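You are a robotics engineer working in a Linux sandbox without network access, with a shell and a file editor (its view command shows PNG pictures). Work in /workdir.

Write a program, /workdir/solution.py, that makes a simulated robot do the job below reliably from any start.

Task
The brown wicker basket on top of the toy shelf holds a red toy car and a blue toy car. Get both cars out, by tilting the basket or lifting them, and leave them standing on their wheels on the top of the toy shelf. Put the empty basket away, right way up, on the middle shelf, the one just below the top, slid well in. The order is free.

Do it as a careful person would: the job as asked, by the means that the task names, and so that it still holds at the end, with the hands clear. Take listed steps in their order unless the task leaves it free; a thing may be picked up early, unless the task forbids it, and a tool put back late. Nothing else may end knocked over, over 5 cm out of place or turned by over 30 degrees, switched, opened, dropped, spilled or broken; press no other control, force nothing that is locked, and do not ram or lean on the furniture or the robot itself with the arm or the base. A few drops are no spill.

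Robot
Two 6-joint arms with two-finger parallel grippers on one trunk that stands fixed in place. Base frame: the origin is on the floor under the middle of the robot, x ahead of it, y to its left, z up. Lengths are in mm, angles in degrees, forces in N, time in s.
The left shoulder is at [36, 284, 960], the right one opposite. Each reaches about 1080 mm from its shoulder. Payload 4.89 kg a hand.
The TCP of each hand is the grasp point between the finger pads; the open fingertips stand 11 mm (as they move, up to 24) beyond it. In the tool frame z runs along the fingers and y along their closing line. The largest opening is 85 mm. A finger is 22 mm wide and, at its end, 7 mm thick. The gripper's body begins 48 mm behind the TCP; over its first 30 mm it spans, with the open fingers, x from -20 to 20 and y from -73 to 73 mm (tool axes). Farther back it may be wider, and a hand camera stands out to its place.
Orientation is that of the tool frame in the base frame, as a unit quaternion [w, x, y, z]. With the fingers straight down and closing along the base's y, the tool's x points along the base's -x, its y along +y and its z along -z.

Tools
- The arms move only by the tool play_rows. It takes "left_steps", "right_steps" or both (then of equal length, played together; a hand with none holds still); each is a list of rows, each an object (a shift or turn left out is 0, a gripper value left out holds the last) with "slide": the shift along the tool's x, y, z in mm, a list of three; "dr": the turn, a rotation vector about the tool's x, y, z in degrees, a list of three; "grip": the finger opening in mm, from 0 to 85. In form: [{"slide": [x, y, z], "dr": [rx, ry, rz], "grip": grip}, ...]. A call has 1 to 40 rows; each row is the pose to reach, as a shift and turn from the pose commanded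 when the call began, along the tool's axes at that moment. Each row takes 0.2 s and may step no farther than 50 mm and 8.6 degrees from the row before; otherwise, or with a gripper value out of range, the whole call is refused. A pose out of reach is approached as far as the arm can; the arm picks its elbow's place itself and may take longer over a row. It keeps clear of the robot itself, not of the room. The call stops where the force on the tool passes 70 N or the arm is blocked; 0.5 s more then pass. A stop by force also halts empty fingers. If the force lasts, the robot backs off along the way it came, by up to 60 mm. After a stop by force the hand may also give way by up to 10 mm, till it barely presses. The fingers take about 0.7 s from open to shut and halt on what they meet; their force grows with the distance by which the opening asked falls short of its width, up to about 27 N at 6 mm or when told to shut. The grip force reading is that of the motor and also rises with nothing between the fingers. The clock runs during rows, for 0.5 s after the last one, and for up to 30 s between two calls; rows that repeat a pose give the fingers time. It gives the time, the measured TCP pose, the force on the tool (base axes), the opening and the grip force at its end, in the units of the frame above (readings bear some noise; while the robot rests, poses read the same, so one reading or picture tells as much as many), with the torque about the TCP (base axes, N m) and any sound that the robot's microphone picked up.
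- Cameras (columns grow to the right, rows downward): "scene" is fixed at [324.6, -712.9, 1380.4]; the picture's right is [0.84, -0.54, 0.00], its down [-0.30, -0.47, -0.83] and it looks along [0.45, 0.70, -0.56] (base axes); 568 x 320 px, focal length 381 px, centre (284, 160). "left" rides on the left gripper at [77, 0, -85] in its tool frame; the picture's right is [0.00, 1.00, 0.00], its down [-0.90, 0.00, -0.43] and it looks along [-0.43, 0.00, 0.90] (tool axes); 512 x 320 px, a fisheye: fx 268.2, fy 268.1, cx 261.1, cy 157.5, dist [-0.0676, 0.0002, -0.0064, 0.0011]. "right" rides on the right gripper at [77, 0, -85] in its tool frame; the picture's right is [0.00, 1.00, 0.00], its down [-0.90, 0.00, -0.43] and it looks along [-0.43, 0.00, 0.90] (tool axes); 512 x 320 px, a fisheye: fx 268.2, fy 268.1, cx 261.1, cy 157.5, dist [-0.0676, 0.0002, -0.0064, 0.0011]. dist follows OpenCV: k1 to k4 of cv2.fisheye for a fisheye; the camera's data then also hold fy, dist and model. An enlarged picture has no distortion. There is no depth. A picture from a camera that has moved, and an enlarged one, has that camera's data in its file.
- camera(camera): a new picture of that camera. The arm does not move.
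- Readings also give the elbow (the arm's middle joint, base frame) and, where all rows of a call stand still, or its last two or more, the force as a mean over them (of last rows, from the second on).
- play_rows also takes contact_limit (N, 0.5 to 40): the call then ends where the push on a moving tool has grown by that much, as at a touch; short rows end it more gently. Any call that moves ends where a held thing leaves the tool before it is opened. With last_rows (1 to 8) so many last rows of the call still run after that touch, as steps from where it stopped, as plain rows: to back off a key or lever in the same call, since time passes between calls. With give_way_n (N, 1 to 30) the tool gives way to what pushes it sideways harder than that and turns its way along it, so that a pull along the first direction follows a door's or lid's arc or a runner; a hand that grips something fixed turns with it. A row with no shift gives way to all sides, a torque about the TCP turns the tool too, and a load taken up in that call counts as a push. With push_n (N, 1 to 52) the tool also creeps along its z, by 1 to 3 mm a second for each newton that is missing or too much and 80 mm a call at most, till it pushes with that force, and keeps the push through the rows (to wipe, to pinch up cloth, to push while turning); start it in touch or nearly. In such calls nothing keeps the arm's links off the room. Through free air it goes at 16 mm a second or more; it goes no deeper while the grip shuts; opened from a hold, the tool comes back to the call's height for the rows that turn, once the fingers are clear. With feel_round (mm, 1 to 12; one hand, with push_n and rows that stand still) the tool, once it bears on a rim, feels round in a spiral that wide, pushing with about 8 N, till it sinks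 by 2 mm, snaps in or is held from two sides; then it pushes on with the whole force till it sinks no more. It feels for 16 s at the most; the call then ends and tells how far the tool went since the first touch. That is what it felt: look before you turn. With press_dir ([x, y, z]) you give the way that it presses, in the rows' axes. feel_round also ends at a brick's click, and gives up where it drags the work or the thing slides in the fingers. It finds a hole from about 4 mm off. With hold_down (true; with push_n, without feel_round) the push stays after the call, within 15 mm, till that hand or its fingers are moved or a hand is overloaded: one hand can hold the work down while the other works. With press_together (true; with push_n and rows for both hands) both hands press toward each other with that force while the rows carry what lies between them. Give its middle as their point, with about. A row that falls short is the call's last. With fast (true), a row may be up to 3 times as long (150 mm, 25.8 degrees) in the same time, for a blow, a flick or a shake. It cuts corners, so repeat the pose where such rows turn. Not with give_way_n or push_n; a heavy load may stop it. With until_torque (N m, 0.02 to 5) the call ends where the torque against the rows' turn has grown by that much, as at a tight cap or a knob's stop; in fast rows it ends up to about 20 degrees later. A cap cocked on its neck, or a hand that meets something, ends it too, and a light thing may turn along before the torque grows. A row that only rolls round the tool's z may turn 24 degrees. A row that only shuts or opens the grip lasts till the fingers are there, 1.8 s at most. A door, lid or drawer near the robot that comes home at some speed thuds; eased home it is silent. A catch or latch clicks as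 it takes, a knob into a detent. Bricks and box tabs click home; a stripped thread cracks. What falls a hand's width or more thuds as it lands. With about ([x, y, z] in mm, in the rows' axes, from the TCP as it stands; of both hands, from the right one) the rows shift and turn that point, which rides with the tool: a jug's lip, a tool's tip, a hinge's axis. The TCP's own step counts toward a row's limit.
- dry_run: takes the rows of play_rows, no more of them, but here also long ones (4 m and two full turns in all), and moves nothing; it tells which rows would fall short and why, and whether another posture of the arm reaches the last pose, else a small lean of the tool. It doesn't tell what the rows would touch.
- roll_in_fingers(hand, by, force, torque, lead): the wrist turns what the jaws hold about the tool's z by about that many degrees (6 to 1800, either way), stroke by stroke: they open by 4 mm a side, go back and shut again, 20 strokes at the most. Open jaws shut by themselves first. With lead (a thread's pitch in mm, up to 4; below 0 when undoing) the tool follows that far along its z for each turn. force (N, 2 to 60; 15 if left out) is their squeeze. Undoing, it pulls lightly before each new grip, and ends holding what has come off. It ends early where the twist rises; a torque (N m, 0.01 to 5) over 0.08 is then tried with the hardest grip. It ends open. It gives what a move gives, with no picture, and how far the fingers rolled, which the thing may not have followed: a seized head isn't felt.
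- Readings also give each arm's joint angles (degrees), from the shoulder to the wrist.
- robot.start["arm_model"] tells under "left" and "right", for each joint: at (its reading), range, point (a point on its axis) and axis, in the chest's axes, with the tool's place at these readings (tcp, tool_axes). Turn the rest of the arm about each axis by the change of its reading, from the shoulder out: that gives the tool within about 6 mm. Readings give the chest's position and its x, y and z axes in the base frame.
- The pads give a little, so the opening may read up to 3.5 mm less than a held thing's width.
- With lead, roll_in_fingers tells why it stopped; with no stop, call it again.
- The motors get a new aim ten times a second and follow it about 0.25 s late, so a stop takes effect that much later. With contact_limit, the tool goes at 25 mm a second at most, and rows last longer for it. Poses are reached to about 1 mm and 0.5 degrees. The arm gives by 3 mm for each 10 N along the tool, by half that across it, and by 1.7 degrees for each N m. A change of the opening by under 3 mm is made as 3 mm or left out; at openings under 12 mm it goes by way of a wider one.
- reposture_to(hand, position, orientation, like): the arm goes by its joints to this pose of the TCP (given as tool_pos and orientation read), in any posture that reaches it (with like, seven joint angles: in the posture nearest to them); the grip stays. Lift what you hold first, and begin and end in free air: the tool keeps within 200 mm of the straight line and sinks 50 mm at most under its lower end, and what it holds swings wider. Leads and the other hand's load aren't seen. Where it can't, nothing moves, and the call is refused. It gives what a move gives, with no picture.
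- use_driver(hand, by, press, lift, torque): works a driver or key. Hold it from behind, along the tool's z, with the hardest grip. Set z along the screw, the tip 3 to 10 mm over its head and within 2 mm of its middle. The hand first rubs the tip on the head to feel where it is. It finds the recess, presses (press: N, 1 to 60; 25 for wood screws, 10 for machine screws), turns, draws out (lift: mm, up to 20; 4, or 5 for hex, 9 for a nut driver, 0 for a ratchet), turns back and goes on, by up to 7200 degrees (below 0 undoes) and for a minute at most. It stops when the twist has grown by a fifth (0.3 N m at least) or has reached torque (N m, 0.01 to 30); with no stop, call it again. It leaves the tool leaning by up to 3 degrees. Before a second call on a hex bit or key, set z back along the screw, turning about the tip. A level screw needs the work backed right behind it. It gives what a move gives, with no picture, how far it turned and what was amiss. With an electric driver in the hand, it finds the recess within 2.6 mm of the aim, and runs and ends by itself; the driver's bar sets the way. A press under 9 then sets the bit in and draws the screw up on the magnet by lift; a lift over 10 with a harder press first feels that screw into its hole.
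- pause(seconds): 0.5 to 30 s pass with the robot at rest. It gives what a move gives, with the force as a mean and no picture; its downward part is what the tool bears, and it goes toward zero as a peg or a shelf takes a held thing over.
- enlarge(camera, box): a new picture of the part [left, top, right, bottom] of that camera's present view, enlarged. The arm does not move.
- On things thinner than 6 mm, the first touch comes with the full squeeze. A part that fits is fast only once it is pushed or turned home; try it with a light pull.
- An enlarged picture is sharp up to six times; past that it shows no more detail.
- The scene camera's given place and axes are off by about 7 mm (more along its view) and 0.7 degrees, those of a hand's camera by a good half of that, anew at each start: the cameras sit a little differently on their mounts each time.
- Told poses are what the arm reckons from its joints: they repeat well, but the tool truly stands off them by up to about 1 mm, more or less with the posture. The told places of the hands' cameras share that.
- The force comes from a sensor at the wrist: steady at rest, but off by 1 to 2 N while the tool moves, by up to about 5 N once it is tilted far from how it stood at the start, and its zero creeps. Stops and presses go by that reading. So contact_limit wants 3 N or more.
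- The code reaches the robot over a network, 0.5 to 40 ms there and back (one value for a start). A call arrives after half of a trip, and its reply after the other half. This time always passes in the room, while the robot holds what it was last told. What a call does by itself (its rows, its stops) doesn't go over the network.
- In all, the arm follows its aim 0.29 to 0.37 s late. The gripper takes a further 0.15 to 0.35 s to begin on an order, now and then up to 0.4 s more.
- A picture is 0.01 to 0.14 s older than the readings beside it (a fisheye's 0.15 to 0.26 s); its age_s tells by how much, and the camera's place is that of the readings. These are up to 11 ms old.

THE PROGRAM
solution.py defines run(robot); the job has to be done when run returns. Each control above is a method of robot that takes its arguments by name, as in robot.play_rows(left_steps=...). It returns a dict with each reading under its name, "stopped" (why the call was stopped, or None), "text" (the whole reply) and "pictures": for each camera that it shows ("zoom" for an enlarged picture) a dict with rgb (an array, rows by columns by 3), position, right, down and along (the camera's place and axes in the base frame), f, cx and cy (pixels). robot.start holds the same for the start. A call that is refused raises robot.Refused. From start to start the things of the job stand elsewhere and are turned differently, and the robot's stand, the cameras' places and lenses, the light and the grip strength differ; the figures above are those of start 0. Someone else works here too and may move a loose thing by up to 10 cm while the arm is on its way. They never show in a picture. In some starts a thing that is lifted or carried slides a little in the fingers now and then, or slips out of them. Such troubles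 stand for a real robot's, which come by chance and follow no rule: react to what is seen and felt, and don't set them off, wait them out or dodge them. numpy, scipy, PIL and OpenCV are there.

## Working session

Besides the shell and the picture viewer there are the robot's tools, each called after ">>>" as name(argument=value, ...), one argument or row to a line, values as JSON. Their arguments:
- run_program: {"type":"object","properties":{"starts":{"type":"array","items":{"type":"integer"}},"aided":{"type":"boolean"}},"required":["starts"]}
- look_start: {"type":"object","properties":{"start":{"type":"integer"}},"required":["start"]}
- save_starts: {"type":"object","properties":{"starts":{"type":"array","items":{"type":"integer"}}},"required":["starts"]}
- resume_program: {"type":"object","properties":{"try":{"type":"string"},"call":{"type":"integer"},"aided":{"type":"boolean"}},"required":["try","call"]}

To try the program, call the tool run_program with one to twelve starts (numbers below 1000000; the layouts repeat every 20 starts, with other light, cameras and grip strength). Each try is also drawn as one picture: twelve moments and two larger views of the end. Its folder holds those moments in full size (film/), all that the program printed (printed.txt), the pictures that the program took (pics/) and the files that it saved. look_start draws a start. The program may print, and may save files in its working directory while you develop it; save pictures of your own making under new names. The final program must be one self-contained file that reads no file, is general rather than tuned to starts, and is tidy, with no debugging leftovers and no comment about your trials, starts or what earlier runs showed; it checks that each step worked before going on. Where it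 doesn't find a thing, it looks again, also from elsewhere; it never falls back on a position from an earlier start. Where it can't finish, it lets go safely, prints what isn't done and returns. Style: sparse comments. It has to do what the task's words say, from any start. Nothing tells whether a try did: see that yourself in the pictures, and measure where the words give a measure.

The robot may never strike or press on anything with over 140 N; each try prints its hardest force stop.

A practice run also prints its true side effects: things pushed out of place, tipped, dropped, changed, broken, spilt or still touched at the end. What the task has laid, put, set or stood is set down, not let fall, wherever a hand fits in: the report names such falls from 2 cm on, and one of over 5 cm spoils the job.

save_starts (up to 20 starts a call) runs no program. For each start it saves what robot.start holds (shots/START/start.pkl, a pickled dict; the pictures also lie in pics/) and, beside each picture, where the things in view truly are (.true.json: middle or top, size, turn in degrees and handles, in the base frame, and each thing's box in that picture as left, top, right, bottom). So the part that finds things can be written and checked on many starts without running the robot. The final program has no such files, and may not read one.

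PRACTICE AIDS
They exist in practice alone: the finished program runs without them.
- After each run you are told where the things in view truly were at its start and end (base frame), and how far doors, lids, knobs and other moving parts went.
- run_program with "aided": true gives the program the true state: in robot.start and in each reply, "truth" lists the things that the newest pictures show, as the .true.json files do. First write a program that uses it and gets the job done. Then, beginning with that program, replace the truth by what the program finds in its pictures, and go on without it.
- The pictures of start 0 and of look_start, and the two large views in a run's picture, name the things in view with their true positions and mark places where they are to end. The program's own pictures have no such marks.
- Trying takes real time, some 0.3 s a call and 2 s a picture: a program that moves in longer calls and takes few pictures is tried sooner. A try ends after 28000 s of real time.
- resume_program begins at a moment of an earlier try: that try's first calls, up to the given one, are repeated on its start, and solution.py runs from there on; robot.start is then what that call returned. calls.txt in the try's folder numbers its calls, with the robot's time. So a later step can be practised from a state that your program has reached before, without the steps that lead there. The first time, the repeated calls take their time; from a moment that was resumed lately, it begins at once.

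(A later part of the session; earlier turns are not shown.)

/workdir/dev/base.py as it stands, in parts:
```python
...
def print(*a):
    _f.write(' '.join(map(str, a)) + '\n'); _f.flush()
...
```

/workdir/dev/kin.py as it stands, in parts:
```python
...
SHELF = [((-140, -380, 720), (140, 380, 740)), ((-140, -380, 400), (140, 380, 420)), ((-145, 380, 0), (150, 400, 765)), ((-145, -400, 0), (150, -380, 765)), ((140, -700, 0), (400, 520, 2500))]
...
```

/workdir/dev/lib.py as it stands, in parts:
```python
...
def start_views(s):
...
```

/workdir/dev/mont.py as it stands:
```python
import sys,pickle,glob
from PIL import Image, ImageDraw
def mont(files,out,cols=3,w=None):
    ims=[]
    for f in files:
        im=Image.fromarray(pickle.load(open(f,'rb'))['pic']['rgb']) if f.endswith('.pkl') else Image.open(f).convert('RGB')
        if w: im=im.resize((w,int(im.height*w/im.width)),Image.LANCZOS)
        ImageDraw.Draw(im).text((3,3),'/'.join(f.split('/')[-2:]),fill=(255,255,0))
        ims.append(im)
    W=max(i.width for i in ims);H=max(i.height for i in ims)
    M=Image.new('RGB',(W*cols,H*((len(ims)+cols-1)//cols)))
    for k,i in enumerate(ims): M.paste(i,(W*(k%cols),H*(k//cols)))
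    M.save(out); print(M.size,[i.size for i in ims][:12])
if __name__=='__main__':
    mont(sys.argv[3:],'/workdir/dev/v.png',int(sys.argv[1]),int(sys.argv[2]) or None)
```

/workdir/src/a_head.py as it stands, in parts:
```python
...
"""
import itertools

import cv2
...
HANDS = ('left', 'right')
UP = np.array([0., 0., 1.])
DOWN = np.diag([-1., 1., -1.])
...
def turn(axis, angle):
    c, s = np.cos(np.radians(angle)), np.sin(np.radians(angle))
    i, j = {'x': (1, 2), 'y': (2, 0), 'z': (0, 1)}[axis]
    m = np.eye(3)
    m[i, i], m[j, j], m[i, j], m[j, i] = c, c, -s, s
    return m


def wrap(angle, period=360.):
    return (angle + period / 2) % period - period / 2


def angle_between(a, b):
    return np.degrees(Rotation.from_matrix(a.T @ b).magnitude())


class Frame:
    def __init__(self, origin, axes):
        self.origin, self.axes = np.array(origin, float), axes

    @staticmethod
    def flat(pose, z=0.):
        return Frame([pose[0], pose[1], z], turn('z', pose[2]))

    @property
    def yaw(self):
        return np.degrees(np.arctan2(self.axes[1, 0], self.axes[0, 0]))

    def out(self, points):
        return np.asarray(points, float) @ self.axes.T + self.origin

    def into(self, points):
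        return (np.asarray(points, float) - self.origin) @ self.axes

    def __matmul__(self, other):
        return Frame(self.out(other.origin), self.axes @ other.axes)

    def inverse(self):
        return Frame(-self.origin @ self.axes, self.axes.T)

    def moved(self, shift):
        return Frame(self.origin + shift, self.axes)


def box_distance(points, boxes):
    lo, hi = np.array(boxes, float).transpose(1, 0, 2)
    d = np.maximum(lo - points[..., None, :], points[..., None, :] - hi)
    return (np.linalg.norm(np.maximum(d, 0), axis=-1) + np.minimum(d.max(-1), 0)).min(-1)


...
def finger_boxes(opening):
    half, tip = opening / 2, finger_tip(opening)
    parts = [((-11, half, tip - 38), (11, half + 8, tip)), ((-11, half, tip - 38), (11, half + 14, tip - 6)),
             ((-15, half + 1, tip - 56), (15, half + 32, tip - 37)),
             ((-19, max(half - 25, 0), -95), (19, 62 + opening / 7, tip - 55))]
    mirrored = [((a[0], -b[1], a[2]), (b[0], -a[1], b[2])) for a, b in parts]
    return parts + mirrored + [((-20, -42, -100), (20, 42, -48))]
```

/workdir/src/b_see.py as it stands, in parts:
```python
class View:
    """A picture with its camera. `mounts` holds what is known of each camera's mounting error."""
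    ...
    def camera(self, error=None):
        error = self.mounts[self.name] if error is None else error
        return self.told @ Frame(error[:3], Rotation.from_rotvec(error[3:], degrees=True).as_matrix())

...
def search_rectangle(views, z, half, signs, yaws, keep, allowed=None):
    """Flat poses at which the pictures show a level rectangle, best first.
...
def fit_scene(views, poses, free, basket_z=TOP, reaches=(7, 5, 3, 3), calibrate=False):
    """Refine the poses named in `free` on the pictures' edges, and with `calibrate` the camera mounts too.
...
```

```bash
cd /workdir; for d in runs/*; do echo $d $(ls $d/*.pkl 2>/dev/null | wc -l) $(ls $d/pics | wc -l); done; du -sh runs; df -h . | tail -1; ls runs/010_start32 runs/010_start32/pics; cat dev/e8.py; cat dev/e5.py
```

```text
runs/002_start12 12 30
runs/003_start12 16 38
runs/004_start11 5 78
runs/004_start6 5 68
runs/005_start6 0 18
runs/006_start21 0 54
runs/006_start22 0 54
runs/006_start23 0 54
runs/006_start24 0 64
runs/006_start25 0 66
runs/006_start27 0 64
runs/006_start28 0 54
runs/006_start29 0 54
runs/006_start30 0 54
runs/006_start6 0 66
runs/007_start22 6 18
runs/008_start11 0 6
runs/008_start24 0 6
runs/008_start25 0 6
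runs/008_start27 0 6
runs/008_start6 0 6
runs/009_start11 0 6
runs/009_start27 0 6
runs/009_start6 0 6
runs/010_start32 1 8
193M	runs
/dev/vda        252G  1.7G   80G   2% /
runs/010_start32:
calls.txt
film
film.png
log.txt
pics
printed.txt
shot00.pkl
solution.py

runs/010_start32/pics:
000_left.json
000_left.png
000_right.json
000_right.png
000_scene.json
000_scene.png
054_left.json
054_left.png
def run(robot):
    g = Rig(robot)
    sh = thing(robot.start['truth'], 'shelf')[0]
    yaw = sh['yaw'] + 90
    S = rz(yaw); o = np.array(sh['top'], float); o[2] = 0
    W = lambda u, v, z: o + S @ np.array([u, v, z])
    L = lambda p: S.T @ (np.array(p) - o)
    def touch(h, name, a, b, R, via=()):
        for w in via: g.go({h: (W(*w), R)}, grip=0)
        g.go({h: (W(*a), R)}, grip=0)
        g.go({h: (W(*b), R)}, step=3, contact_limit=3)
        print('##', name, L(g.pose(h)[0]).round(1), g.r[h + '_wrist_force'], bool(g.r['stopped']))
        g.go({h: (W(*a), R)})
    R = ori(yaw)
    touch('left', 'top z', (-50, 120, 780), (-50, 120, 750), R)
    touch('left', 'back lip inner u+11', (105, 120, 770), (150, 120, 770), R)
    touch('left', 'side top z', (0, 390, 815), (0, 390, 770), R, [(0, 120, 830)])
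    touch('left', 'side inner v+13', (0, 345, 770), (0, 390, 770), R, [(0, 345, 815)])
    touch('left', 'side outer v-13', (0, 440, 770), (0, 390, 770), R, [(0, 345, 820), (0, 440, 820)])
    touch('left', 'side front u+11', (-190, 390, 765), (-130, 390, 765), R, [(0, 440, 830), (-190, 390, 830)])
    touch('left', 'top front u+11', (-185, 150, 748), (-130, 150, 748), R, [(-190, 150, 780)])
    R = ori(yaw, 30)
    touch('left', 'mid z', (-100, 100, 465), (-100, 100, 430), R, [(-220, 100, 760), (-220, 100, 500)])
    touch('left', 'mid front', (-195, 100, 425), (-140, 100, 425), R, [(-195, 100, 470)])
    R = ori(yaw, 75)
    touch('left', 'back panel', (80, 50, 520), (150, 50, 520), R, [(-120, 50, 520)])
    g.go({'left': (W(-100, 50, 520), R)})
    g.shot('left')
def run(robot):
    g = Rig(robot)
    def truth(cam='right'):
        t = robot.camera(camera=cam)['truth']; print('   #', brief(t))
        if 2 < g.r['right_opening'] < 55 and g.r['right_gripper_force'] > 5:
            h = min(thing(t, 'car' if g.r['right_opening'] > 15 else 'basket'), key=lambda c: np.linalg.norm(g.pose('right')[0] - c['centre']))
            print('   HELD', h['name'], 'dz', round(h['centre'][2] - g.pose('right')[0][2]), 'tilt', h['tilt'], 'gf', g.r['right_gripper_force'])
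        return t
    all0 = robot.start['truth']
    sh = thing(all0, 'shelf')[0]
    yaw = sh['yaw'] + 90
    S = rz(yaw); o = np.array(sh['top'], float); o[2] = 0
    W = lambda u, v, z: o + S @ np.array([u, v, z])
    L = lambda p: S.T @ (np.array(p) - o)
    bl = L(thing(all0, 'basket')[0]['centre']); R = ori(yaw)
    g.go({'left': (W(-250, 480, 1080), ori(yaw)), 'right': (W(-70, bl[1], 1000), ori(yaw, -10))}, tag='view')
    spots = [bl[1] + 145 + 170, bl[1] + 145 + 90]
    for attempt in range(5):
        t = truth()
        cars = sorted([c for c in thing(t, 'car') if c['centre'][2] > 763], key=lambda t: -L(t['centre'])[1])
        if not cars: break
        c = cars[0]; v = spots[0]
        for k in range(3):
            R = ori((c['yaw'] + 90 - yaw + 90) % 180 - 90 + yaw, 12)
            p = np.array(c['centre'], float)
            g.go({'right': (p + [0, 0, 110], R)}, grip=85, tag='above')
            c = min(thing(truth(), 'car'), key=lambda t: np.linalg.norm(p - t['centre']))
            if np.linalg.norm(p - c['centre']) < 3: break
        g.go({'right': (p + [0, 0, 4], R)}, step=20, tag='down'); truth()
        g.grip(['right'], 0, tag='shut')
        g.go({'right': (p + [0, 0, 110], R)}, step=20, tag='lift'); truth()
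        R2 = ori(yaw, 12)
        if g.r['right_opening'] > 20: g.go({'right': (W(-30, v, 876), R2)}, step=30, tag='carry'); truth()
        if g.r['right_opening'] > 20: g.go({'right': (W(-30, v, 785), R2)}, step=30, tag='lower'); truth()
        if g.r['right_opening'] > 20:
            g.go({'right': (W(-30, v, 750), R2)}, step=10, contact_limit=4, tag='touch'); spots.pop(0)
        g.grip(['right'], 65, tag='open')
        g.go({'right': (g.cmd['right'][0] * [1, 1, 0] + [0, 0, 900], g.cmd['right'][1])}, step=30, tag='up'); truth()
        g.go({'right': (W(-70, bl[1], 1000), ori(yaw, -10))}, grip=85, tag='view')
        if not spots: break
    for attempt in range(3):
        b = thing(truth(), 'basket')[0]
        for k in range(3):
            by = (b['yaw'] - yaw + 90) % 180 - 90 + yaw
            R = ori(by, 0, 90); c = np.array(b['centre'], float)
            p = c + rz(by) @ [-117, 0, 7]
            g.go({'right': (p + [0, 0, 100], R)}, grip=40, tag='above')
            b = thing(truth(), 'basket')[0]
            if np.linalg.norm(c - b['centre']) < 3: break
        g.go({'right': (p, R)}, step=20, tag='down'); truth()
        g.grip(['right'], 0, tag='shut')
        g.go({'right': (p + [0, 0, 35], R)}, step=10, tag='lift'); truth()
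        if g.r['right_opening'] > 3 and not g.r['stopped']: break
        g.grip(['right'], 40, tag='open'); g.go({'right': (p + [0, 0, 120], R)}, tag='up')
    R = ori(yaw, 0, 90); v = -60
    for tag, q in (('out', W(-270, L(p)[1], 830)), ('out', W(-410, L(p)[1], 830)), ('sink', W(-410, v, 670)), ('sink', W(-410, v, 505)), ('in', W(-225, v, 505))):
        g.go({'right': (q, R)}, step=25, tag=tag); truth()
        if g.r['stopped']: return
    g.go({'right': (W(-225, v, 460), R)}, step=10, contact_limit=6, tag='touch')
    g.grip(['right'], 40, tag='open')
    g.go({'right': (W(-225, v, 550), R)}, step=25, tag='up'); truth()
```

```bash
cd /workdir; ls runs/006_start21/pics | head -30; ls runs/007_start22/pics; python3 dev/mont.py 3 560 $(ls runs/006_start21/pics/*_right.png | sed -n 2,13p)
```

```text
000_left.json
000_left.png
000_right.json
000_right.png
000_scene.json
000_scene.png
002_right.json
002_right.png
004_right.json
004_right.png
007_right.json
007_right.png
010_right.json
010_right.png
013_right.json
013_right.png
015_right.json
015_right.png
020_right.json
020_right.png
022_right.json
022_right.png
024_right.json
024_right.png
027_right.json
027_right.png
030_right.json
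030_right.png
033_right.json
033_right.png
000_left.json
000_left.png
000_right.json
000_right.png
000_scene.json
000_scene.png
002_zoom.json
002_zoom.png
005_zoom.json
005_zoom.png
007_zoom.json
007_zoom.png
009_zoom.json
009_zoom.png
010_left.json
010_left.png
011_right.json
011_right.png
(1680, 1400) [(560, 350), (560, 350), (560, 350), (560, 350), (560, 350), (560, 350), (560, 350), (560, 350), (560, 350), (560, 350), (560, 350), (560, 350)]
```

View /workdir/dev/v.png

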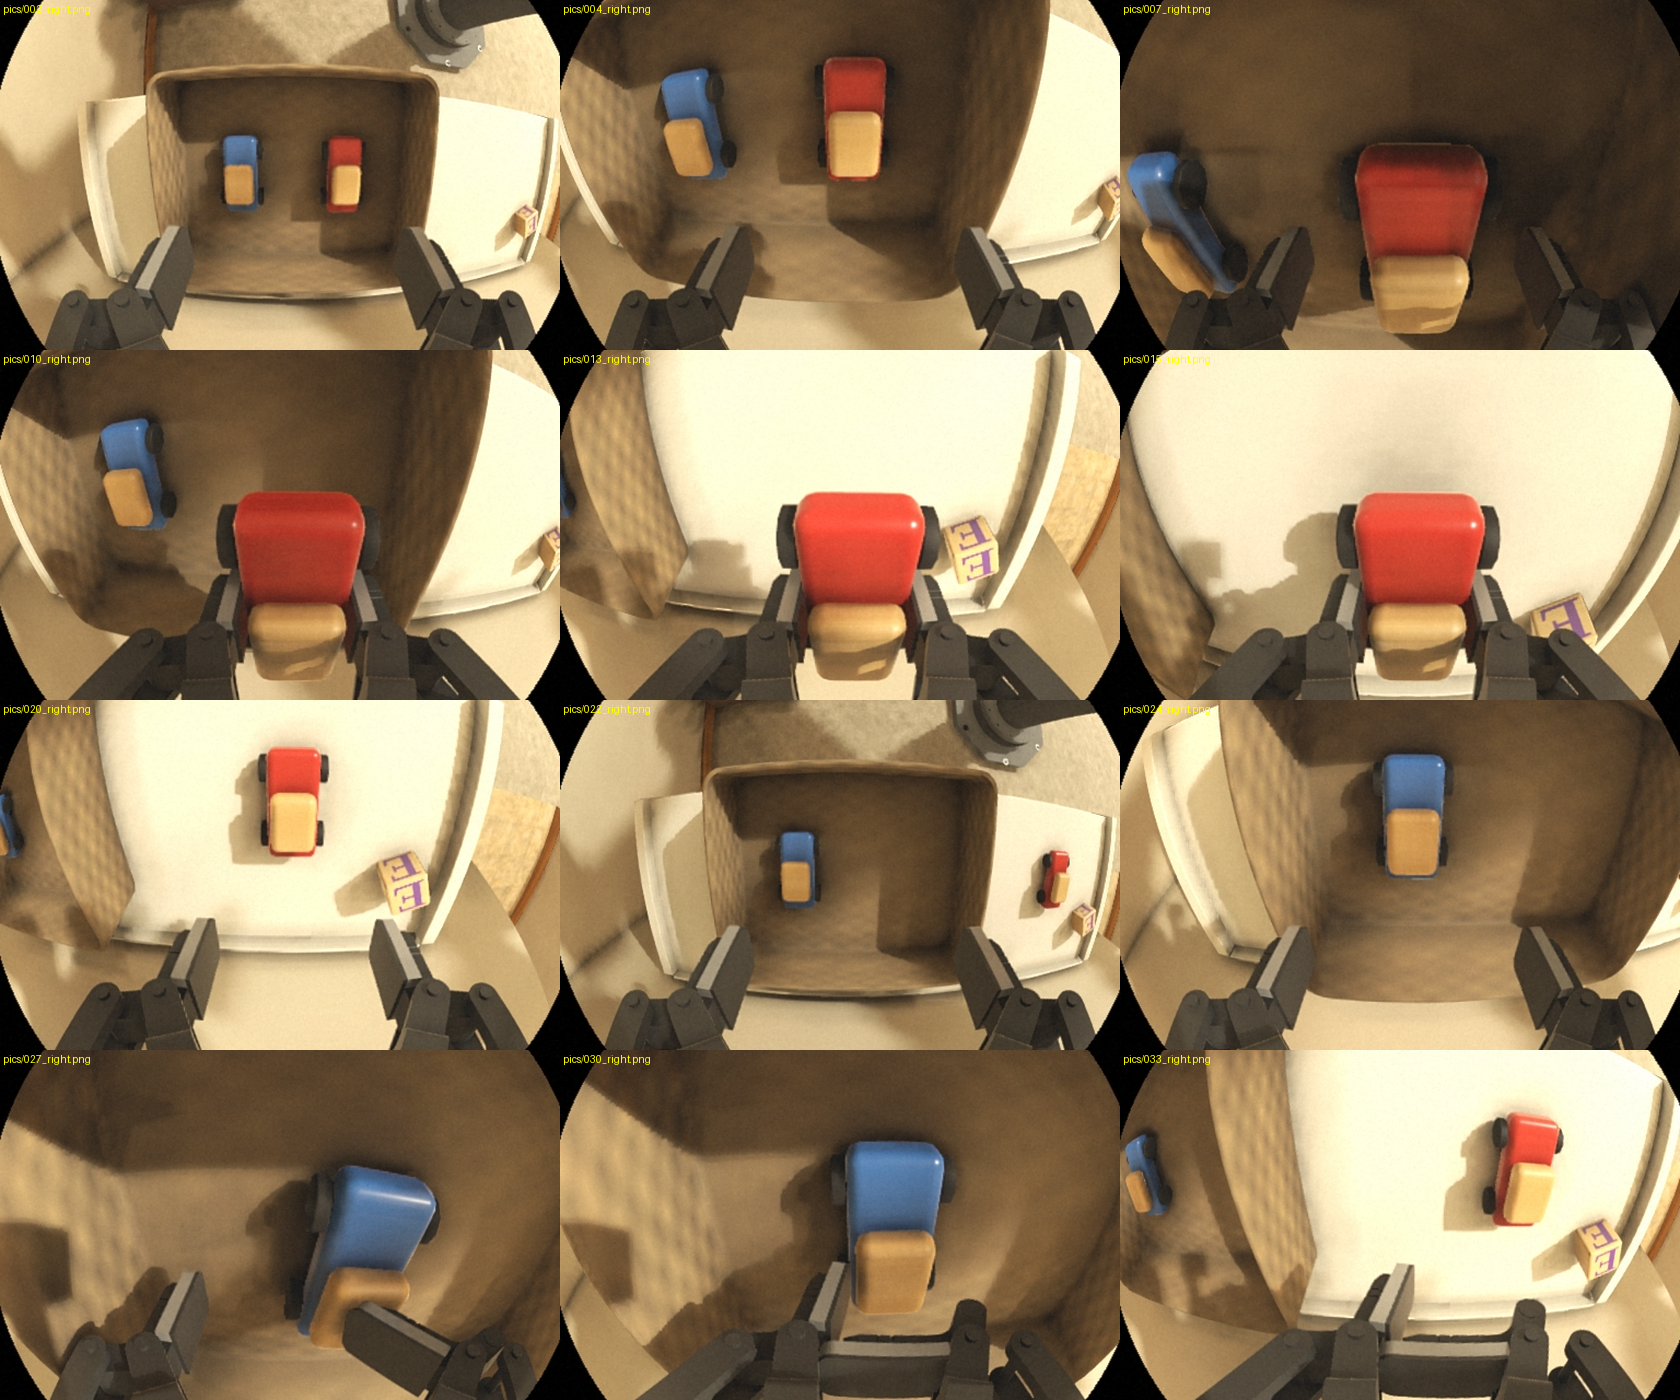

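```bash
cd /workdir; cat > src/c_find.py <<'E'


def best_fit(views, poses, name, guesses, shifts, z=TOP):
    """Refine each guess, then try the best one shifted, since parallel edges make false fits."""
    def refined(guess):
        found, support = fit_scene(views, {**poses, name: guess}, [name], z, reaches=(7, 4, 3))
        return support[name], found[name]

    support, pose = max(map(refined, guesses), key=lambda f: f[0])
    for _ in range(4):
        frame = Frame.flat(pose)
        better, other = max((refined([*frame.out([*s, 0])[:2], pose[2]]) for s in shifts), key=lambda f: f[0])
        if better < support + .01:
            break
        support, pose = better, other
    return pose, support


def find_shelf(views):
    guesses = search_rectangle(views, 752, (143, 398), (1, 0, 0, 0), np.arange(-75, 76, 2.5), 6)
    return best_fit(views, {}, 'shelf', guesses, [(x, y) for x in (-30, -12, 0, 12, 30) for y in (-20, 0, 20)])


def find_basket(views, shelf):
    def allowed(points):
        return (abs(Frame.flat(shelf).into(points)[..., :2] + [55, 0]) < [95, WIDE - BX + 10]).all(-1)

    guesses = search_rectangle(views, TOP + BZ, (BX, BY), (0, 0, -1, -1), shelf[2] + np.arange(-48, 49, 4), 8, allowed)
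    return best_fit(views, {'shelf': shelf}, 'basket', guesses, [(-12, 0), (12, 0), (0, -12), (0, 12)])
E
cat > dev/t10.py <<'E'
exec(open('dev/lib.py').read())
for s in range(40):
    V,th=start_views(s); t=time.time()
    sh,a=find_shelf(V); b,c=find_basket(V,sh)
    p,sup=fit_scene(V,{'shelf':sh,'basket':b},['shelf','basket'],calibrate=True)
    print(s,sh-th['shelf'],'%.2f'%a,b-th['basket'],'%.2f'%c,'|',p['shelf']-th['shelf'],p['basket']-th['basket'],'%.2f %.2f'%tuple(sup.values()),round(time.time()-t,1))
E
python3 dev/t10.py
```

```text
0 [-0.1 -0.8 -0.1] 0.66 [ 5.2  1.2 -0.5] 0.54 | [-0.8 -0.2 -0.1] [ 4.2  1.9 -0.2] 0.82 0.86 6.2
1 [-1.6 -0.6  0.4] 0.59 [3.1 0.6 0.4] 0.69 | [1.4 0.6 0.4] [5.1 2.6 0.1] 0.79 0.85 4.4
2 [ 3.3 -5.9 -0.1] 0.75 [ 7.3 -2.5 -0.3] 0.71 | [ 1.3 -1.7  0.1] [ 4.3 -2.   0. ] 0.85 0.83 4.2
3 [1.4 4.5 0. ] 0.71 [2.5 9.8 0.4] 0.60 | [ 0.5 -0.9 -0.1] [ 3.5 -1.2 -0.1] 0.77 0.76 6.7
4 [ 0.1 -8.  -0.4] 0.70 [  1.  -10.9  -0.2] 0.62 | [0.2 0.  0. ] [ 2.  -2.5 -0.2] 0.82 0.58 5.5
5 [-6.7  0.7  0.3] 0.62 [-2.5 -4.9  0.5] 0.62 | [-0.5 -0.3  0. ] [2.8 0.7 0.1] 0.77 0.68 5.5
6 [-1.6 -5.9  0.2] 0.72 [ 0.8 17.6  0.3] 0.58 | [-2.   0.1  0.4] [ 2.9 18.9  0.1] 0.83 0.69 4.5
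7 [ 19.2 -21.1   3.1] 0.48 [ 0.4  2.5 -0.1] 0.59 | [ 16.4 -23.1   3.3] [-0.2  1.7  0.1] 0.51 0.77 5.4
8 [-1.1 -4.1  0. ] 0.74 [ 2.5 -4.   0.1] 0.70 | [ 0.5 -1.1  0.1] [ 4.2 -1.4  0.2] 0.80 0.80 4.4
9 [ 0.3 -0.9  0.4] 0.64 [-6.1 -1.7  0.2] 0.57 | [-0.7 -1.4  0. ] [ 2.9 -3.  -0. ] 0.81 0.74 4.3
10 [ 3.4  4.4 -0. ] 0.58 [ 6.2 -0.8  0.6] 0.64 | [ 1.1  0.9 -0. ] [ 3.6 -1.   0.3] 0.76 0.78 6.3
11 [  4.2 -12.   -0.2] 0.68 [17.2  4.5 -1.5] 0.67 | [ 1.5 -8.8 -0.7] [12.7  0.2 -4.2] 0.72 0.65 4.5
12 [-0.5 -3.3 -0.3] 0.66 [  3.7 -14.4  -0.3] 0.57 | [-0.1 -0.3 -0.1] [ 2.7 -1.4 -0.2] 0.76 0.80 5.3
13 [-2.1  0.9 -0. ] 0.65 [-0.5 -6.  -0.6] 0.50 | [ 0.8  0.2 -0.1] [ 2.5 -1.6 -0.2] 0.78 0.69 5.2
14 [-0.6 -3.5  0.2] 0.75 [3.5 8.3 0.3] 0.60 | [ 0.7 -2.1  0.1] [ 4.3 -2.3  0. ] 0.84 0.76 5.0
15 [-7.5  1.5  0.5] 0.73 [-14.5  -4.8   0.8] 0.61 | [-0.9 -0.8  0. ] [-15.   -2.7   0. ] 0.83 0.68 6.1
16 [ 2.2 -2.8  0.1] 0.63 [14.7 39.5  0. ] 0.61 | [-4.8 -3.2 -0.2] [14.6 23.2  0.9] 0.75 0.60 6.1
17 [-7.5 -6.5  0.1] 0.68 [-2.8 -7.9 -0.3] 0.72 | [ 0.6 -0.6 -0.1] [ 3.1 -2.8 -0. ] 0.81 0.78 5.2
18 [-3.3  2.4  0.4] 0.72 [-0.1  4.7 -0.4] 0.85 | [0.4 1.  0.2] [4.4 4.  0.1] 0.79 0.87 5.3
19 [-8.3 -3.3 -0.5] 0.64 [-5.2  3.  -0.3] 0.60 | [-1.9 -2.9 -0.3] [ 0.7 -3.9 -0.2] 0.83 0.70 5.1
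20 [-3.1 -1.8 -0.2] 0.64 [ 4.4  1.1 -0.2] 0.70 | [-1.8 -0.4  0.1] [ 3.9  1.9 -0.1] 0.73 0.83 5.2
21 [ 4.3 -2.7 -0.2] 0.60 [18.2  5.1 -0.4] 0.67 | [ 1.3  0.2 -0. ] [ 5.3  2.8 -0.1] 0.69 0.80 5.0
22 [-2.  -2.6  0.2] 0.74 [ 2.5 -2.2  0.6] 0.85 | [-0.4 -0.8  0. ] [ 3.8 -1.6  0.2] 0.80 0.84 5.1
23 [-3.2  4.7 -0.4] 0.64 [-17.3   9.1  -0.2] 0.58 | [ 0.4 -0.3 -0.1] [-13.9  -2.2  -0.2] 0.74 0.63 5.6
24 [-3.3 -1.6  0.3] 0.68 [ 2.5 11.6 -0.4] 0.62 | [-1.   0.9  0.1] [ 4.  11.9  0.2] 0.81 0.65 5.4
25 [-0.1  3.4 -0.2] 0.67 [-18.1  -7.2  -1.7] 0.51 | [0.  1.3 0.2] [-15.   -0.8  -0.1] 0.78 0.57 5.6
26 [ -2.5 -14.7   0.1] 0.74 [  0.7 -18.    0.9] 0.68 | [-1.7 -8.6 -0.2] [ 1.7 -9.1  0. ] 0.82 0.75 5.5
27 [-3.5  5.7 -0.2] 0.71 [-0.3  3.5  0. ] 0.60 | [-2.1  0.9  0.1] [ 1.9 -1.2 -0. ] 0.80 0.72 4.7
28 [-5.9 -2.9  0. ] 0.77 [ 0.8 -2.7  0.3] 0.67 | [-0.6  0.7  0.1] [2.1 1.7 0.2] 0.85 0.81 7.9
29 [-2.6  9.  -0.2] 0.64 [-1.2 33.3  0.2] 0.57 | [ 1.4 -0.5 -0. ] [ 2.8 22.8 -0. ] 0.79 0.48 5.7
30 [-1.7  0.1 -0. ] 0.70 [ 0.  -4.2 -0.1] 0.65 | [-0.3 -0.7 -0.2] [ 2.4 -3.1  0. ] 0.77 0.71 6.7
31 [ 11.7 -10.5  -0. ] 0.60 [ 0.9  4.9 -0.3] 0.72 | [ 2.2 -9.  -0.3] [-7.2  6.  -0.2] 0.66 0.75 5.8
32 [ 0.6 -0.6 -0.6] 0.67 [ 0.9 -0.6 -0.4] 0.65 | [ 0.2 -0.5  0.1] [ 3.3 -1.5  0.1] 0.79 0.81 4.6
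33 [-5.6 -1.9  0.2] 0.61 [ 0.4 12.6 -0.1] 0.50 | [-0.9  3.1  0.1] [ 4.1 14.7 -0.1] 0.75 0.50 5.9
34 [6.9 0.1 0.2] 0.70 [20.4 -2.1  0.6] 0.64 | [2.8 0.6 0.2] [6.6 0.  0.1] 0.80 0.88 5.8
35 [-2.3 -3.   0.3] 0.72 [-11.4  -3.4  -1.2] 0.63 | [ 0.3 -1.5 -0. ] [-14.1  -3.5  -0.2] 0.79 0.73 6.1
36 [  2.8 -23.2   0.3] 0.68 [  9.9 -16.5  -0.9] 0.53 | [  1.1 -20.5   0.1] [  7.  -15.7  -0.1] 0.73 0.62 5.1
37 [-6.2  5.8  0.2] 0.64 [-4.8  6.5  0.7] 0.57 | [-1.  -0.9  0. ] [ 2.5 -0.7  0.2] 0.72 0.66 6.3
38 [-1.8  3.1  0.5] 0.63 [29.8 21.8 -0.7] 0.71 | [-0.  -1.1 -0. ] [26.2 18.3 -1. ] 0.68 0.73 6.1
39 [-3.6 -4.5 -0.4] 0.66 [-1.1  4.6  0.7] 0.60 | [ 0.3 -0.3 -0.1] [ 2.3 -2.5 -0.1] 0.84 0.68 5.2
```

```bash
cd /workdir; cat > src/e_arm.py <<'E'


def arm_spheres(hand, origin, axes):
    """Centres and radii of spheres round an arm at these tool poses, and its margin to the joint limits."""
    side = 1 if hand == 'right' else -1
    base, z = np.array([60., -420. * side, 960.]), axes[..., 2]
    wrist3 = origin - 242 * z
    d = wrist3 - base
    span = np.hypot(d[:, 0], d[:, 1])
    pan = np.arctan2(d[:, 1], d[:, 0]) - side * np.arcsin(np.minimum(134 / span, 1))
    ahead = np.stack([np.cos(pan), np.sin(pan), 0 * pan], -1)
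    across = np.cross(UP, ahead)
    link = np.cross(z, across)
    bend = np.linalg.norm(link, axis=-1)
    link /= bend[:, None]
    wrist2 = wrist3 - 100 * link
    out, rise = ((wrist2 - base) * ahead).sum(-1), wrist2[:, 2] - base[2]
    stretch = np.hypot(out, rise)
    lift = np.arctan2(out, rise) - np.arccos(np.clip((stretch ** 2 + 425 ** 2 - 392 ** 2) / (850 * stretch), -1, 1))
    upper = 425 * (np.sin(lift)[:, None] * ahead + np.cos(lift)[:, None] * UP)
    roll = np.degrees(np.arctan2((link * axes[..., 1]).sum(-1), -(link * axes[..., 0]).sum(-1)))
    inward = across * side
    elbow, wrist1 = base + upper + 7 * inward, wrist2 - 127 * inward
    spheres = [(base + 138 * inward + upper * t, 62) for t in (.25, .5, .75, 1)] + [(elbow + 65 * inward, 62), (elbow, 66)]
    spheres += [(elbow + (wrist1 - elbow) * t - 12 * inward, 58) for t in (.15, .3, .45, .6, .75, .88)]
    spheres += [(wrist1 - 25 * inward, 50), (wrist1 + 30 * inward, 48), (wrist2 - 45 * inward, 46),
                (wrist2 - 25 * link, 50), (wrist2 + 40 * link, 46), (wrist3 - 25 * z, 50)]
    spheres += [(wrist3 + t * z, r) for t, r in ((15, 46), (50, 43), (85, 40), (115, 38))]
    margin = np.minimum.reduce([808 - stretch, stretch - 150, span - 170, (168 - abs(roll)) * 4,
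                                (108 - np.degrees(lift)) * 4, (bend - .25) * 200])
    return np.stack([c for c, _ in spheres], 1), np.array([r for _, r in spheres]), margin


def hand_boxes(opening):
    return finger_boxes(opening) + [((62, -19, -120), (102, 19, -78)), ((-56, -22, -122), (62, 22, -100)),
                                    ((-56, -22, -100), (-20, 22, -80))]


@functools.lru_cache(None)
def hand_points(opening):
    """Points on the surface of the gripper and its camera, in the tool frame."""
    boxes, points = hand_boxes(opening), []
    for lo, hi in boxes:
        steps = [np.linspace(a, b, int((b - a) / (8 if hi[2] > -45 else 16)) + 2) for a, b in zip(lo, hi)]
        points.append(np.stack(np.meshgrid(*steps), -1).reshape(-1, 3))
    points = np.concatenate(points)
    return points[box_distance(points, boxes) > -.5]


def clearance(hand, poses, opening, obstacles):
    """For each tool pose, the room that is left: to the obstacles (frame, boxes) and to the arm's limits."""
    origin, axes = np.array([p.origin for p in poses]), np.array([p.axes for p in poses])
    centres, radii, room = arm_spheres(hand, origin, axes)
    points = origin[:, None] + hand_points(opening) @ axes.transpose(0, 2, 1)
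    for frame, boxes in obstacles:
        room = np.minimum(room, (box_distance(frame.into(centres), boxes) - radii).min(1) - 12)
        near = box_distance(frame.into(origin), boxes) < 200
        if near.any():
            room[near] = np.minimum(room[near], box_distance(frame.into(points[near]), boxes).min(1))
    return room


def body_spheres(hand, poses):
    origin, axes = np.array([p.origin for p in poses]), np.array([p.axes for p in poses])
    centres, radii, _ = arm_spheres(hand, origin, axes)
    parts = np.array([(82, 0, -98, 26), (-38, 0, -100, 30), (0, 45, -65, 34), (0, -45, -65, 34), (0, 0, -70, 34),
                      (0, 28, -10, 30), (0, -28, -10, 30)], float)
    return np.concatenate([centres, origin[:, None] + parts[:, :3] @ axes.transpose(0, 2, 1)], 1), np.r_[radii, parts[:, 3]]


def gap_between(poses):
    """The room between the two arms, for lists of poses by hand."""
    (a, ra), (b, rb) = (body_spheres(hand, poses[hand]) for hand in HANDS)
    return (np.linalg.norm(a[:, :, None] - b[:, None], axis=-1) - ra[:, None] - rb).min((1, 2)) - 25


def between(a, b, t):
    swing = Rotation.from_matrix(a.axes.T @ b.axes).as_rotvec()
    return Frame(a.origin + t * (b.origin - a.origin), a.axes @ Rotation.from_rotvec(t * swing).as_matrix())


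def line(start, goals, step):
    """Poses from the start through the goals, a step apart at most."""
    poses = []
    for a, b in zip([start] + goals, goals):
        n = int(max(np.linalg.norm(b.origin - a.origin) / step, angle_between(a.axes, b.axes) / min(8, step / 4))) + 1
        poses += [between(a, b, (k + 1) / n) for k in range(n)]
    return poses


def pointing(yaw, pitch):
    """Tool axes with the fingers down, pitched away from the robot, and the camera on the robot's side."""
    return turn('z', yaw) @ turn('y', -pitch) @ DOWN


class Arms:
    def __init__(self, robot):
        self.robot, self.readings = robot, robot.start
        self.aim = {hand: self.pose(hand) for hand in HANDS}
        self.mounts = {name: np.zeros(6) for name in HANDS + ('scene',)}

    def pose(self, hand):
        q = self.readings[hand + '_orientation']
        return Frame(self.readings[hand + '_tool_pos'], Rotation.from_quat([*q[1:], q[0]]).as_matrix())

    def opening(self, hand):
        return self.readings[hand + '_opening']

    def holds(self, hand, least, most):
        return least < self.opening(hand) < most and self.readings[hand + '_gripper_force'] > 8

    def view(self, name, picture=None):
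        picture = picture or self.robot.camera(camera=name)['pictures'][name]
        own = (self.pose(name), self.opening(name)) if name in HANDS else ()
        view = View(name, picture, self.mounts, *own)
        for hand in HANDS:
            if hand != name:
                centres, radii = body_spheres(hand, [self.pose(hand)])
                view.mask_spheres(centres[0], radii)
        return view

    def play(self, paths, grip=None, **options):
        """Move along lists of poses by hand. Returns whether the hands got to the end."""
        for first in range(0, max(map(len, paths.values())), 40):
            steps = {}
            for hand, path in paths.items():
                moves = [self.aim[hand].inverse() @ pose for pose in path[first:first + 40]]
                steps[hand + '_steps'] = [{'slide': m.origin.tolist(), **({} if grip is None else {'grip': grip}),
                                           'dr': Rotation.from_matrix(m.axes).as_rotvec(degrees=True).tolist()} for m in moves]
            self.readings = self.robot.play_rows(**steps, **options)
            arrived = not self.readings['stopped']
            for hand, path in paths.items():
                goal = path[first:first + 40][-1]
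                reached = not self.readings['stopped'] and np.linalg.norm(self.pose(hand).origin - goal.origin) < 8
                self.aim[hand] = goal if reached else self.pose(hand)
                arrived &= reached
            if not arrived:
                return False
        return True

    def go(self, goals, step=40., **options):
        """Move straight to a pose for each hand named."""
        n = max(len(line(self.aim[hand], [goal], step)) for hand, goal in goals.items())
        return self.play({hand: [between(self.aim[hand], goal, (k + 1) / n) for k in range(n)]
                          for hand, goal in goals.items()}, **options)

    def grip(self, hands, opening):
        self.play({hand: [self.aim[hand]] for hand in hands}, opening)

    def back_off(self, hands, distance):
        return self.go({hand: self.aim[hand].moved(-distance * self.aim[hand].axes[:, 2]) for hand in hands}, 20)
E
python3 - <<'E'
import re
p='/workdir/src/a_head.py'; s=open(p).read()
s=s.replace("import itertools\n","import functools\nimport itertools\n"); open(p,'w').write(s)
p='/workdir/src/b_see.py'; s=open(p).read()
s=s.replace('''    @staticmethod
    def sample(''','''    def mask_spheres(self, centres, radii):
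        eye, rays = self.camera().origin, self.rays(self.pixels)
        for offset, radius in zip(centres - eye, radii):
            self.valid[rays @ offset > np.sqrt(max(offset @ offset - radius ** 2, 0))] = 0

    @staticmethod
    def sample(''')
open(p,'w').write(s)
E
grep -n "holds\|gripper_force" -r runs/006_start21/log.txt | head -3; sed -n 1,40p runs/006_start21/log.txt | cut -c1-200
```

```text
view l 2.5 [ 244  146 1080] e [ 0. -0.  0.] 0.2 F [-0.6  0.4 -0.3] T [-0.05 -0.09 -0.01] o 85.1 0.1 
view r 2.5 [ 774 -131 1000] e [-1. -0. -0.] 0.2 F [0.1 0.2 0.2] T [-0.02 -0.01  0.  ] o 85.1 0.1 
   # car [752, -68, 766] yaw -45 tilt 0; car [837, -152, 766] yaw -45 tilt 0; basket [795, -110, 785] yaw 45 tilt 0
above r 4.0 [751 -68 877] e [-1. -0.  1.] 0.2 F [-0.3  0.7  0.1] T [-0.12 -0.07 -0.01] o 85.1 0.0 
   # car [752, -68, 766] yaw -45 tilt 0; car [837, -152, 766] yaw -45 tilt 0; basket [795, -110, 785] yaw 45 tilt 0; block [559, 246, 760] yaw -22 tilt 0
down r 5.9 [752 -68 770] e [-0. -0. -0.] 0.2 F [-0.7  1.3  0.3] T [-0.22 -0.1  -0.02] o 85.1 0.0 
   # car [752, -68, 766] yaw -45 tilt 0; car [837, -152, 766] yaw -45 tilt 0; basket [795, -110, 785] yaw 45 tilt 0; block [559, 246, 760] yaw -22 tilt 0
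shut r 8.3 [752 -68 771] e [-0. -0.  1.] 0.2 F [-1.1  0.1  3.6] T [-0.06 -0.01 -0.01] o 38.1 32.8 
lift r 10.2 [752 -69 876] e [-0. -1. -0.] 0.2 F [-0.6  1.2 -1. ] T [-0.18 -0.09 -0.07] o 38.1 32.8 
   # car [752, -68, 871] yaw -45 tilt 0; car [837, -152, 766] yaw -45 tilt 0; basket [795, -110, 785] yaw 45 tilt 0; block [559, 246, 760] yaw -22 tilt 0
   HELD toy car dz -5 tilt 0 gf 32.8
carry r 12.7 [580 120 876] e [-0. -0.  0.] 0.2 F [-0.4  0.8 -1. ] T [-0.09 -0.08 -0.01] o 38.1 32.4 
   # car [581, 120, 872] yaw -45 tilt 0; car [837, -152, 766] yaw -45 tilt 0; basket [795, -110, 785] yaw 45 tilt 0; block [559, 246, 760] yaw -22 tilt 0
   HELD toy car dz -4 tilt 0 gf 32.4
lower r 14.2 [580 120 785] e [ 0. -1.  0.] 0.2 F [-1.1  1.  -0.5] T [-0.15 -0.17 -0.03] o 38.1 32.7 
   # car [581, 120, 781] yaw -45 tilt 0; car [837, -152, 766] yaw -45 tilt 0; basket [795, -110, 785] yaw 45 tilt 0; block [559, 246, 760] yaw -22 tilt 0
   HELD toy car dz -4 tilt 0 gf 32.7
touch r 16.1 [580 120 765] e [ 0. -0. 15.] 0.2 F [0.1 0.4 0.1] T [ 0.01 -0.06  0.  ] o 38.1 32.8 stopped in row 4 (right hand): the force on the tool changed by as muc
open r 17.6 [580 120 765] e [0. 0. 0.] 0.0 F [-0.1  0.5  0.2] T [-0.06 -0.02 -0.01] o 64.9 0.1 
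up r 19.3 [580 120 900] e [0. 0. 0.] 0.0 F [-0.6  0.7 -0.7] T [-0.11 -0.13 -0.05] o 64.9 0.1 
   # car [581, 120, 760] yaw -45 tilt 0; car [837, -152, 766] yaw -45 tilt 0; basket [795, -110, 785] yaw 45 tilt 0; block [559, 246, 760] yaw -22 tilt 0
view r 21.8 [ 775 -130 1000] e [ 0.  1. -0.] 0.5 F [0.4 0.2 1.2] T [-0.04  0.05 -0.02] o 84.7 0.0 
   # car [581, 120, 760] yaw -45 tilt 0; car [837, -152, 766] yaw -45 tilt 0; basket [795, -110, 785] yaw 45 tilt 0
above r 23.3 [ 838 -150  876] e [1. 2. 0.] 0.3 F [-0.1  1.   1. ] T [-0.16 -0.02 -0.01] o 84.7 0.0 
   # car [581, 120, 760] yaw -45 tilt 0; car [837, -152, 766] yaw -45 tilt 0; basket [795, -110, 785] yaw 45 tilt 0
down r 25.2 [ 838 -148  784] e [ 1.  4. 14.] 0.8 F [-4.8  5.6 28.3] T [0.06 0.44 0.01] o 80.7 0.0 
   # car [581, 120, 760] yaw -45 tilt 0; car [820, -131, 766] yaw -53 tilt 0; basket [795, -110, 785] yaw 45 tilt 0
shut r 27.6 [ 838 -150  772] e [  0.  -2. -12.] 0.8 F [-0.4 -0.4  1.4] T [-0.02 -0.16  0.01] o 35.2 9.4 stopped in row 1 (right hand): the held thing left the tool; the comma
lift r 28.5 [ 838 -151  812] e [  1.   1. -64.] 0.3 F [-0.3  0.9 -0.6] T [-0.12 -0.05 -0.03] o 35.2 6.5 stopped in row 3 (right hand): the held thing left the tool; the comma
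   # car [581, 120, 760] yaw -45 tilt 0; car [824, -142, 766] yaw -43 tilt 0; basket [795, -110, 785] yaw 45 tilt 0
   HELD toy car dz -46 tilt 0 gf 6.5
carry r 31.4 [636  64 876] e [-0. -0.  0.] 0.3 F [-0.9 -0.1 -0.4] T [ 0.02 -0.15  0.  ] o 35.2 6.1 
   # car [581, 120, 760] yaw -45 tilt 0; car [824, -142, 766] yaw -43 tilt 0; basket [795, -110, 785] yaw 45 tilt 0; block [559, 246, 760] yaw -22 tilt 0
   HELD toy car dz -116 tilt 0 gf 6.1
lower r 33.0 [637  64 785] e [-0.  0.  0.] 0.3 F [-0.6  0.7 -0.5] T [-0.1 -0.1  0. ] o 35.2 6.6 
   # car [581, 120, 760] yaw -45 tilt 0; car [824, -142, 766] yaw -43 tilt 0; basket [795, -110, 785] yaw 45 tilt 0; block [559, 246, 760] yaw -22 tilt 0
   HELD toy car dz -25 tilt 0 gf 6.6
touch r 34.8 [637  64 764] e [ 0.  0. 14.] 0.3 F [-0.2 -0.1  0.7] T [-0.09 -0.07  0.  ] o 35.2 6.8 stopped in row 4 (right hand): the force on the tool changed by as muc
open r 36.3 [637  64 764] e [-0.  0.  0.] 0.0 F [-0.2  0.8 -0.5] T [-0.11 -0.05 -0.02] o 65.1 0.1 
up r 38.0 [636  63 900] e [-0. -1. -0.] 0.0 F [-0.6  0.9 -0.3] T [-0.12 -0.11 -0.04] o 65.1 0.0 
```

```bash
cd /workdir; cat > dev/jobproto.py <<'E'
import pickle
_f = open('log.txt', 'w')
def log(*a):
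    _f.write(' '.join(map(str, a)) + '\n'); _f.flush()
np.set_printoptions(precision=1,suppress=True,linewidth=200)
def thing(truth, name):
    return [t for t in truth if name in t['name']]
def run(robot):
    A = Arms(robot); n=[0]
    T = robot.start['truth']
    sh = thing(T, 'shelf')[0]; S = Frame.flat([*sh['top'][:2], sh['yaw']+90])
    obst = [(S, SHELF+WALLS), (Frame.flat([0,0,0]), STAND)]
    def shot(cam, tag):
        r = robot.camera(camera=cam)
        pickle.dump({'cam':cam,'tag':tag,'pic':r['pictures'][cam],'truth':r['truth'],'readings':{k:v for k,v in A.readings.items() if k not in('pictures','truth','text')}}, open(f'v{n[0]:02d}.pkl','wb')); n[0]+=1
        return r['truth']
    pickle.dump(dict(robot.start), open('start.pkl','wb'))
    def viewpoint(hand, target, distance):
        for tilt in (12, 20, 28, 36, 45):
            axes = pointing(S.yaw, tilt - 17.5)
            eye = S.out(target) + distance * (S.axes @ turn('y', -tilt) @ UP)
            pose = Frame(eye - axes @ [77, 0, -85], axes)
            c = clearance(hand, [pose], 85, obst)[0]
            if c > 10: break
        log(hand, target, tilt, c, pose.origin)
        return pose
    g = {'right': viewpoint('right', [-20,-165,790], 330), 'left': viewpoint('left', [0,200,770], 330)}
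    log('gap', gap_between({h:[g[h]] for h in g}), A.go(g))
    T = shot('right','over'); shot('left','over'); shot('scene','over')
    A.go({'left': Frame([330,330,1100], DOWN)})
    R = pointing(S.yaw, 12)
    for k in range(2):
        c = thing(T,'car')[k]; p = np.array(c['centre'], float)
        log(A.go({'right': Frame(p+[0,0,110], R)}, grip=64)); shot('right','hover')
        log(A.go({'right': Frame(p+[0,0,52], R)}, contact_limit=5)); t = shot('right','near')
        if min(np.linalg.norm(p-x['centre']) for x in thing(t,'car')) < 2 and k == 0:
            log(A.go({'right': Frame(p+[0,0,9], R)}, contact_limit=5)); shot('right','deep')
        A.go({'right': Frame(p+[0,0,110], R)})
    T = shot('right','hover')
    b = thing(T,'basket')[0]; B = Frame.flat([*b['centre'][:2], wrap(b['yaw']-S.yaw,180)+S.yaw], TOP)
    log(A.go({'right': viewpoint('right', S.into(b['centre']), 330)}, grip=85)); shot('right','over2')
    if S.yaw < 10: G = {'left': Frame([-60, 142, 62.], turn('y',-15) @ DOWN), 'right': Frame([-117, -40, 57.], turn('z',90) @ DOWN)}
    else: G = {'left': Frame([-50, 142, 72.], turn('y',-45) @ DOWN), 'right': Frame([-117, -30, 60.], turn('x',10) @ turn('z',90) @ DOWN)}
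    A.go({h: (B @ G[h]).moved([0,0,150]) for h in G}, grip=40)
    A.go({h: (B @ G[h]).moved([0,0,70]) for h in G}); shot('right','bhover'); shot('left','bhover')
    A.go({h: (B @ G[h]) for h in G}, contact_limit=6); shot('right','bdeep'); shot('left','bdeep')
    A.go({h: (B @ G[h]).moved([0,0,100]) for h in G})
E
cat src/[a-e]_*.py dev/jobproto.py > solution.py; python3 -c "exec(open('solution.py').read())"; rm -f log.txt
```

```text
(no output)
```

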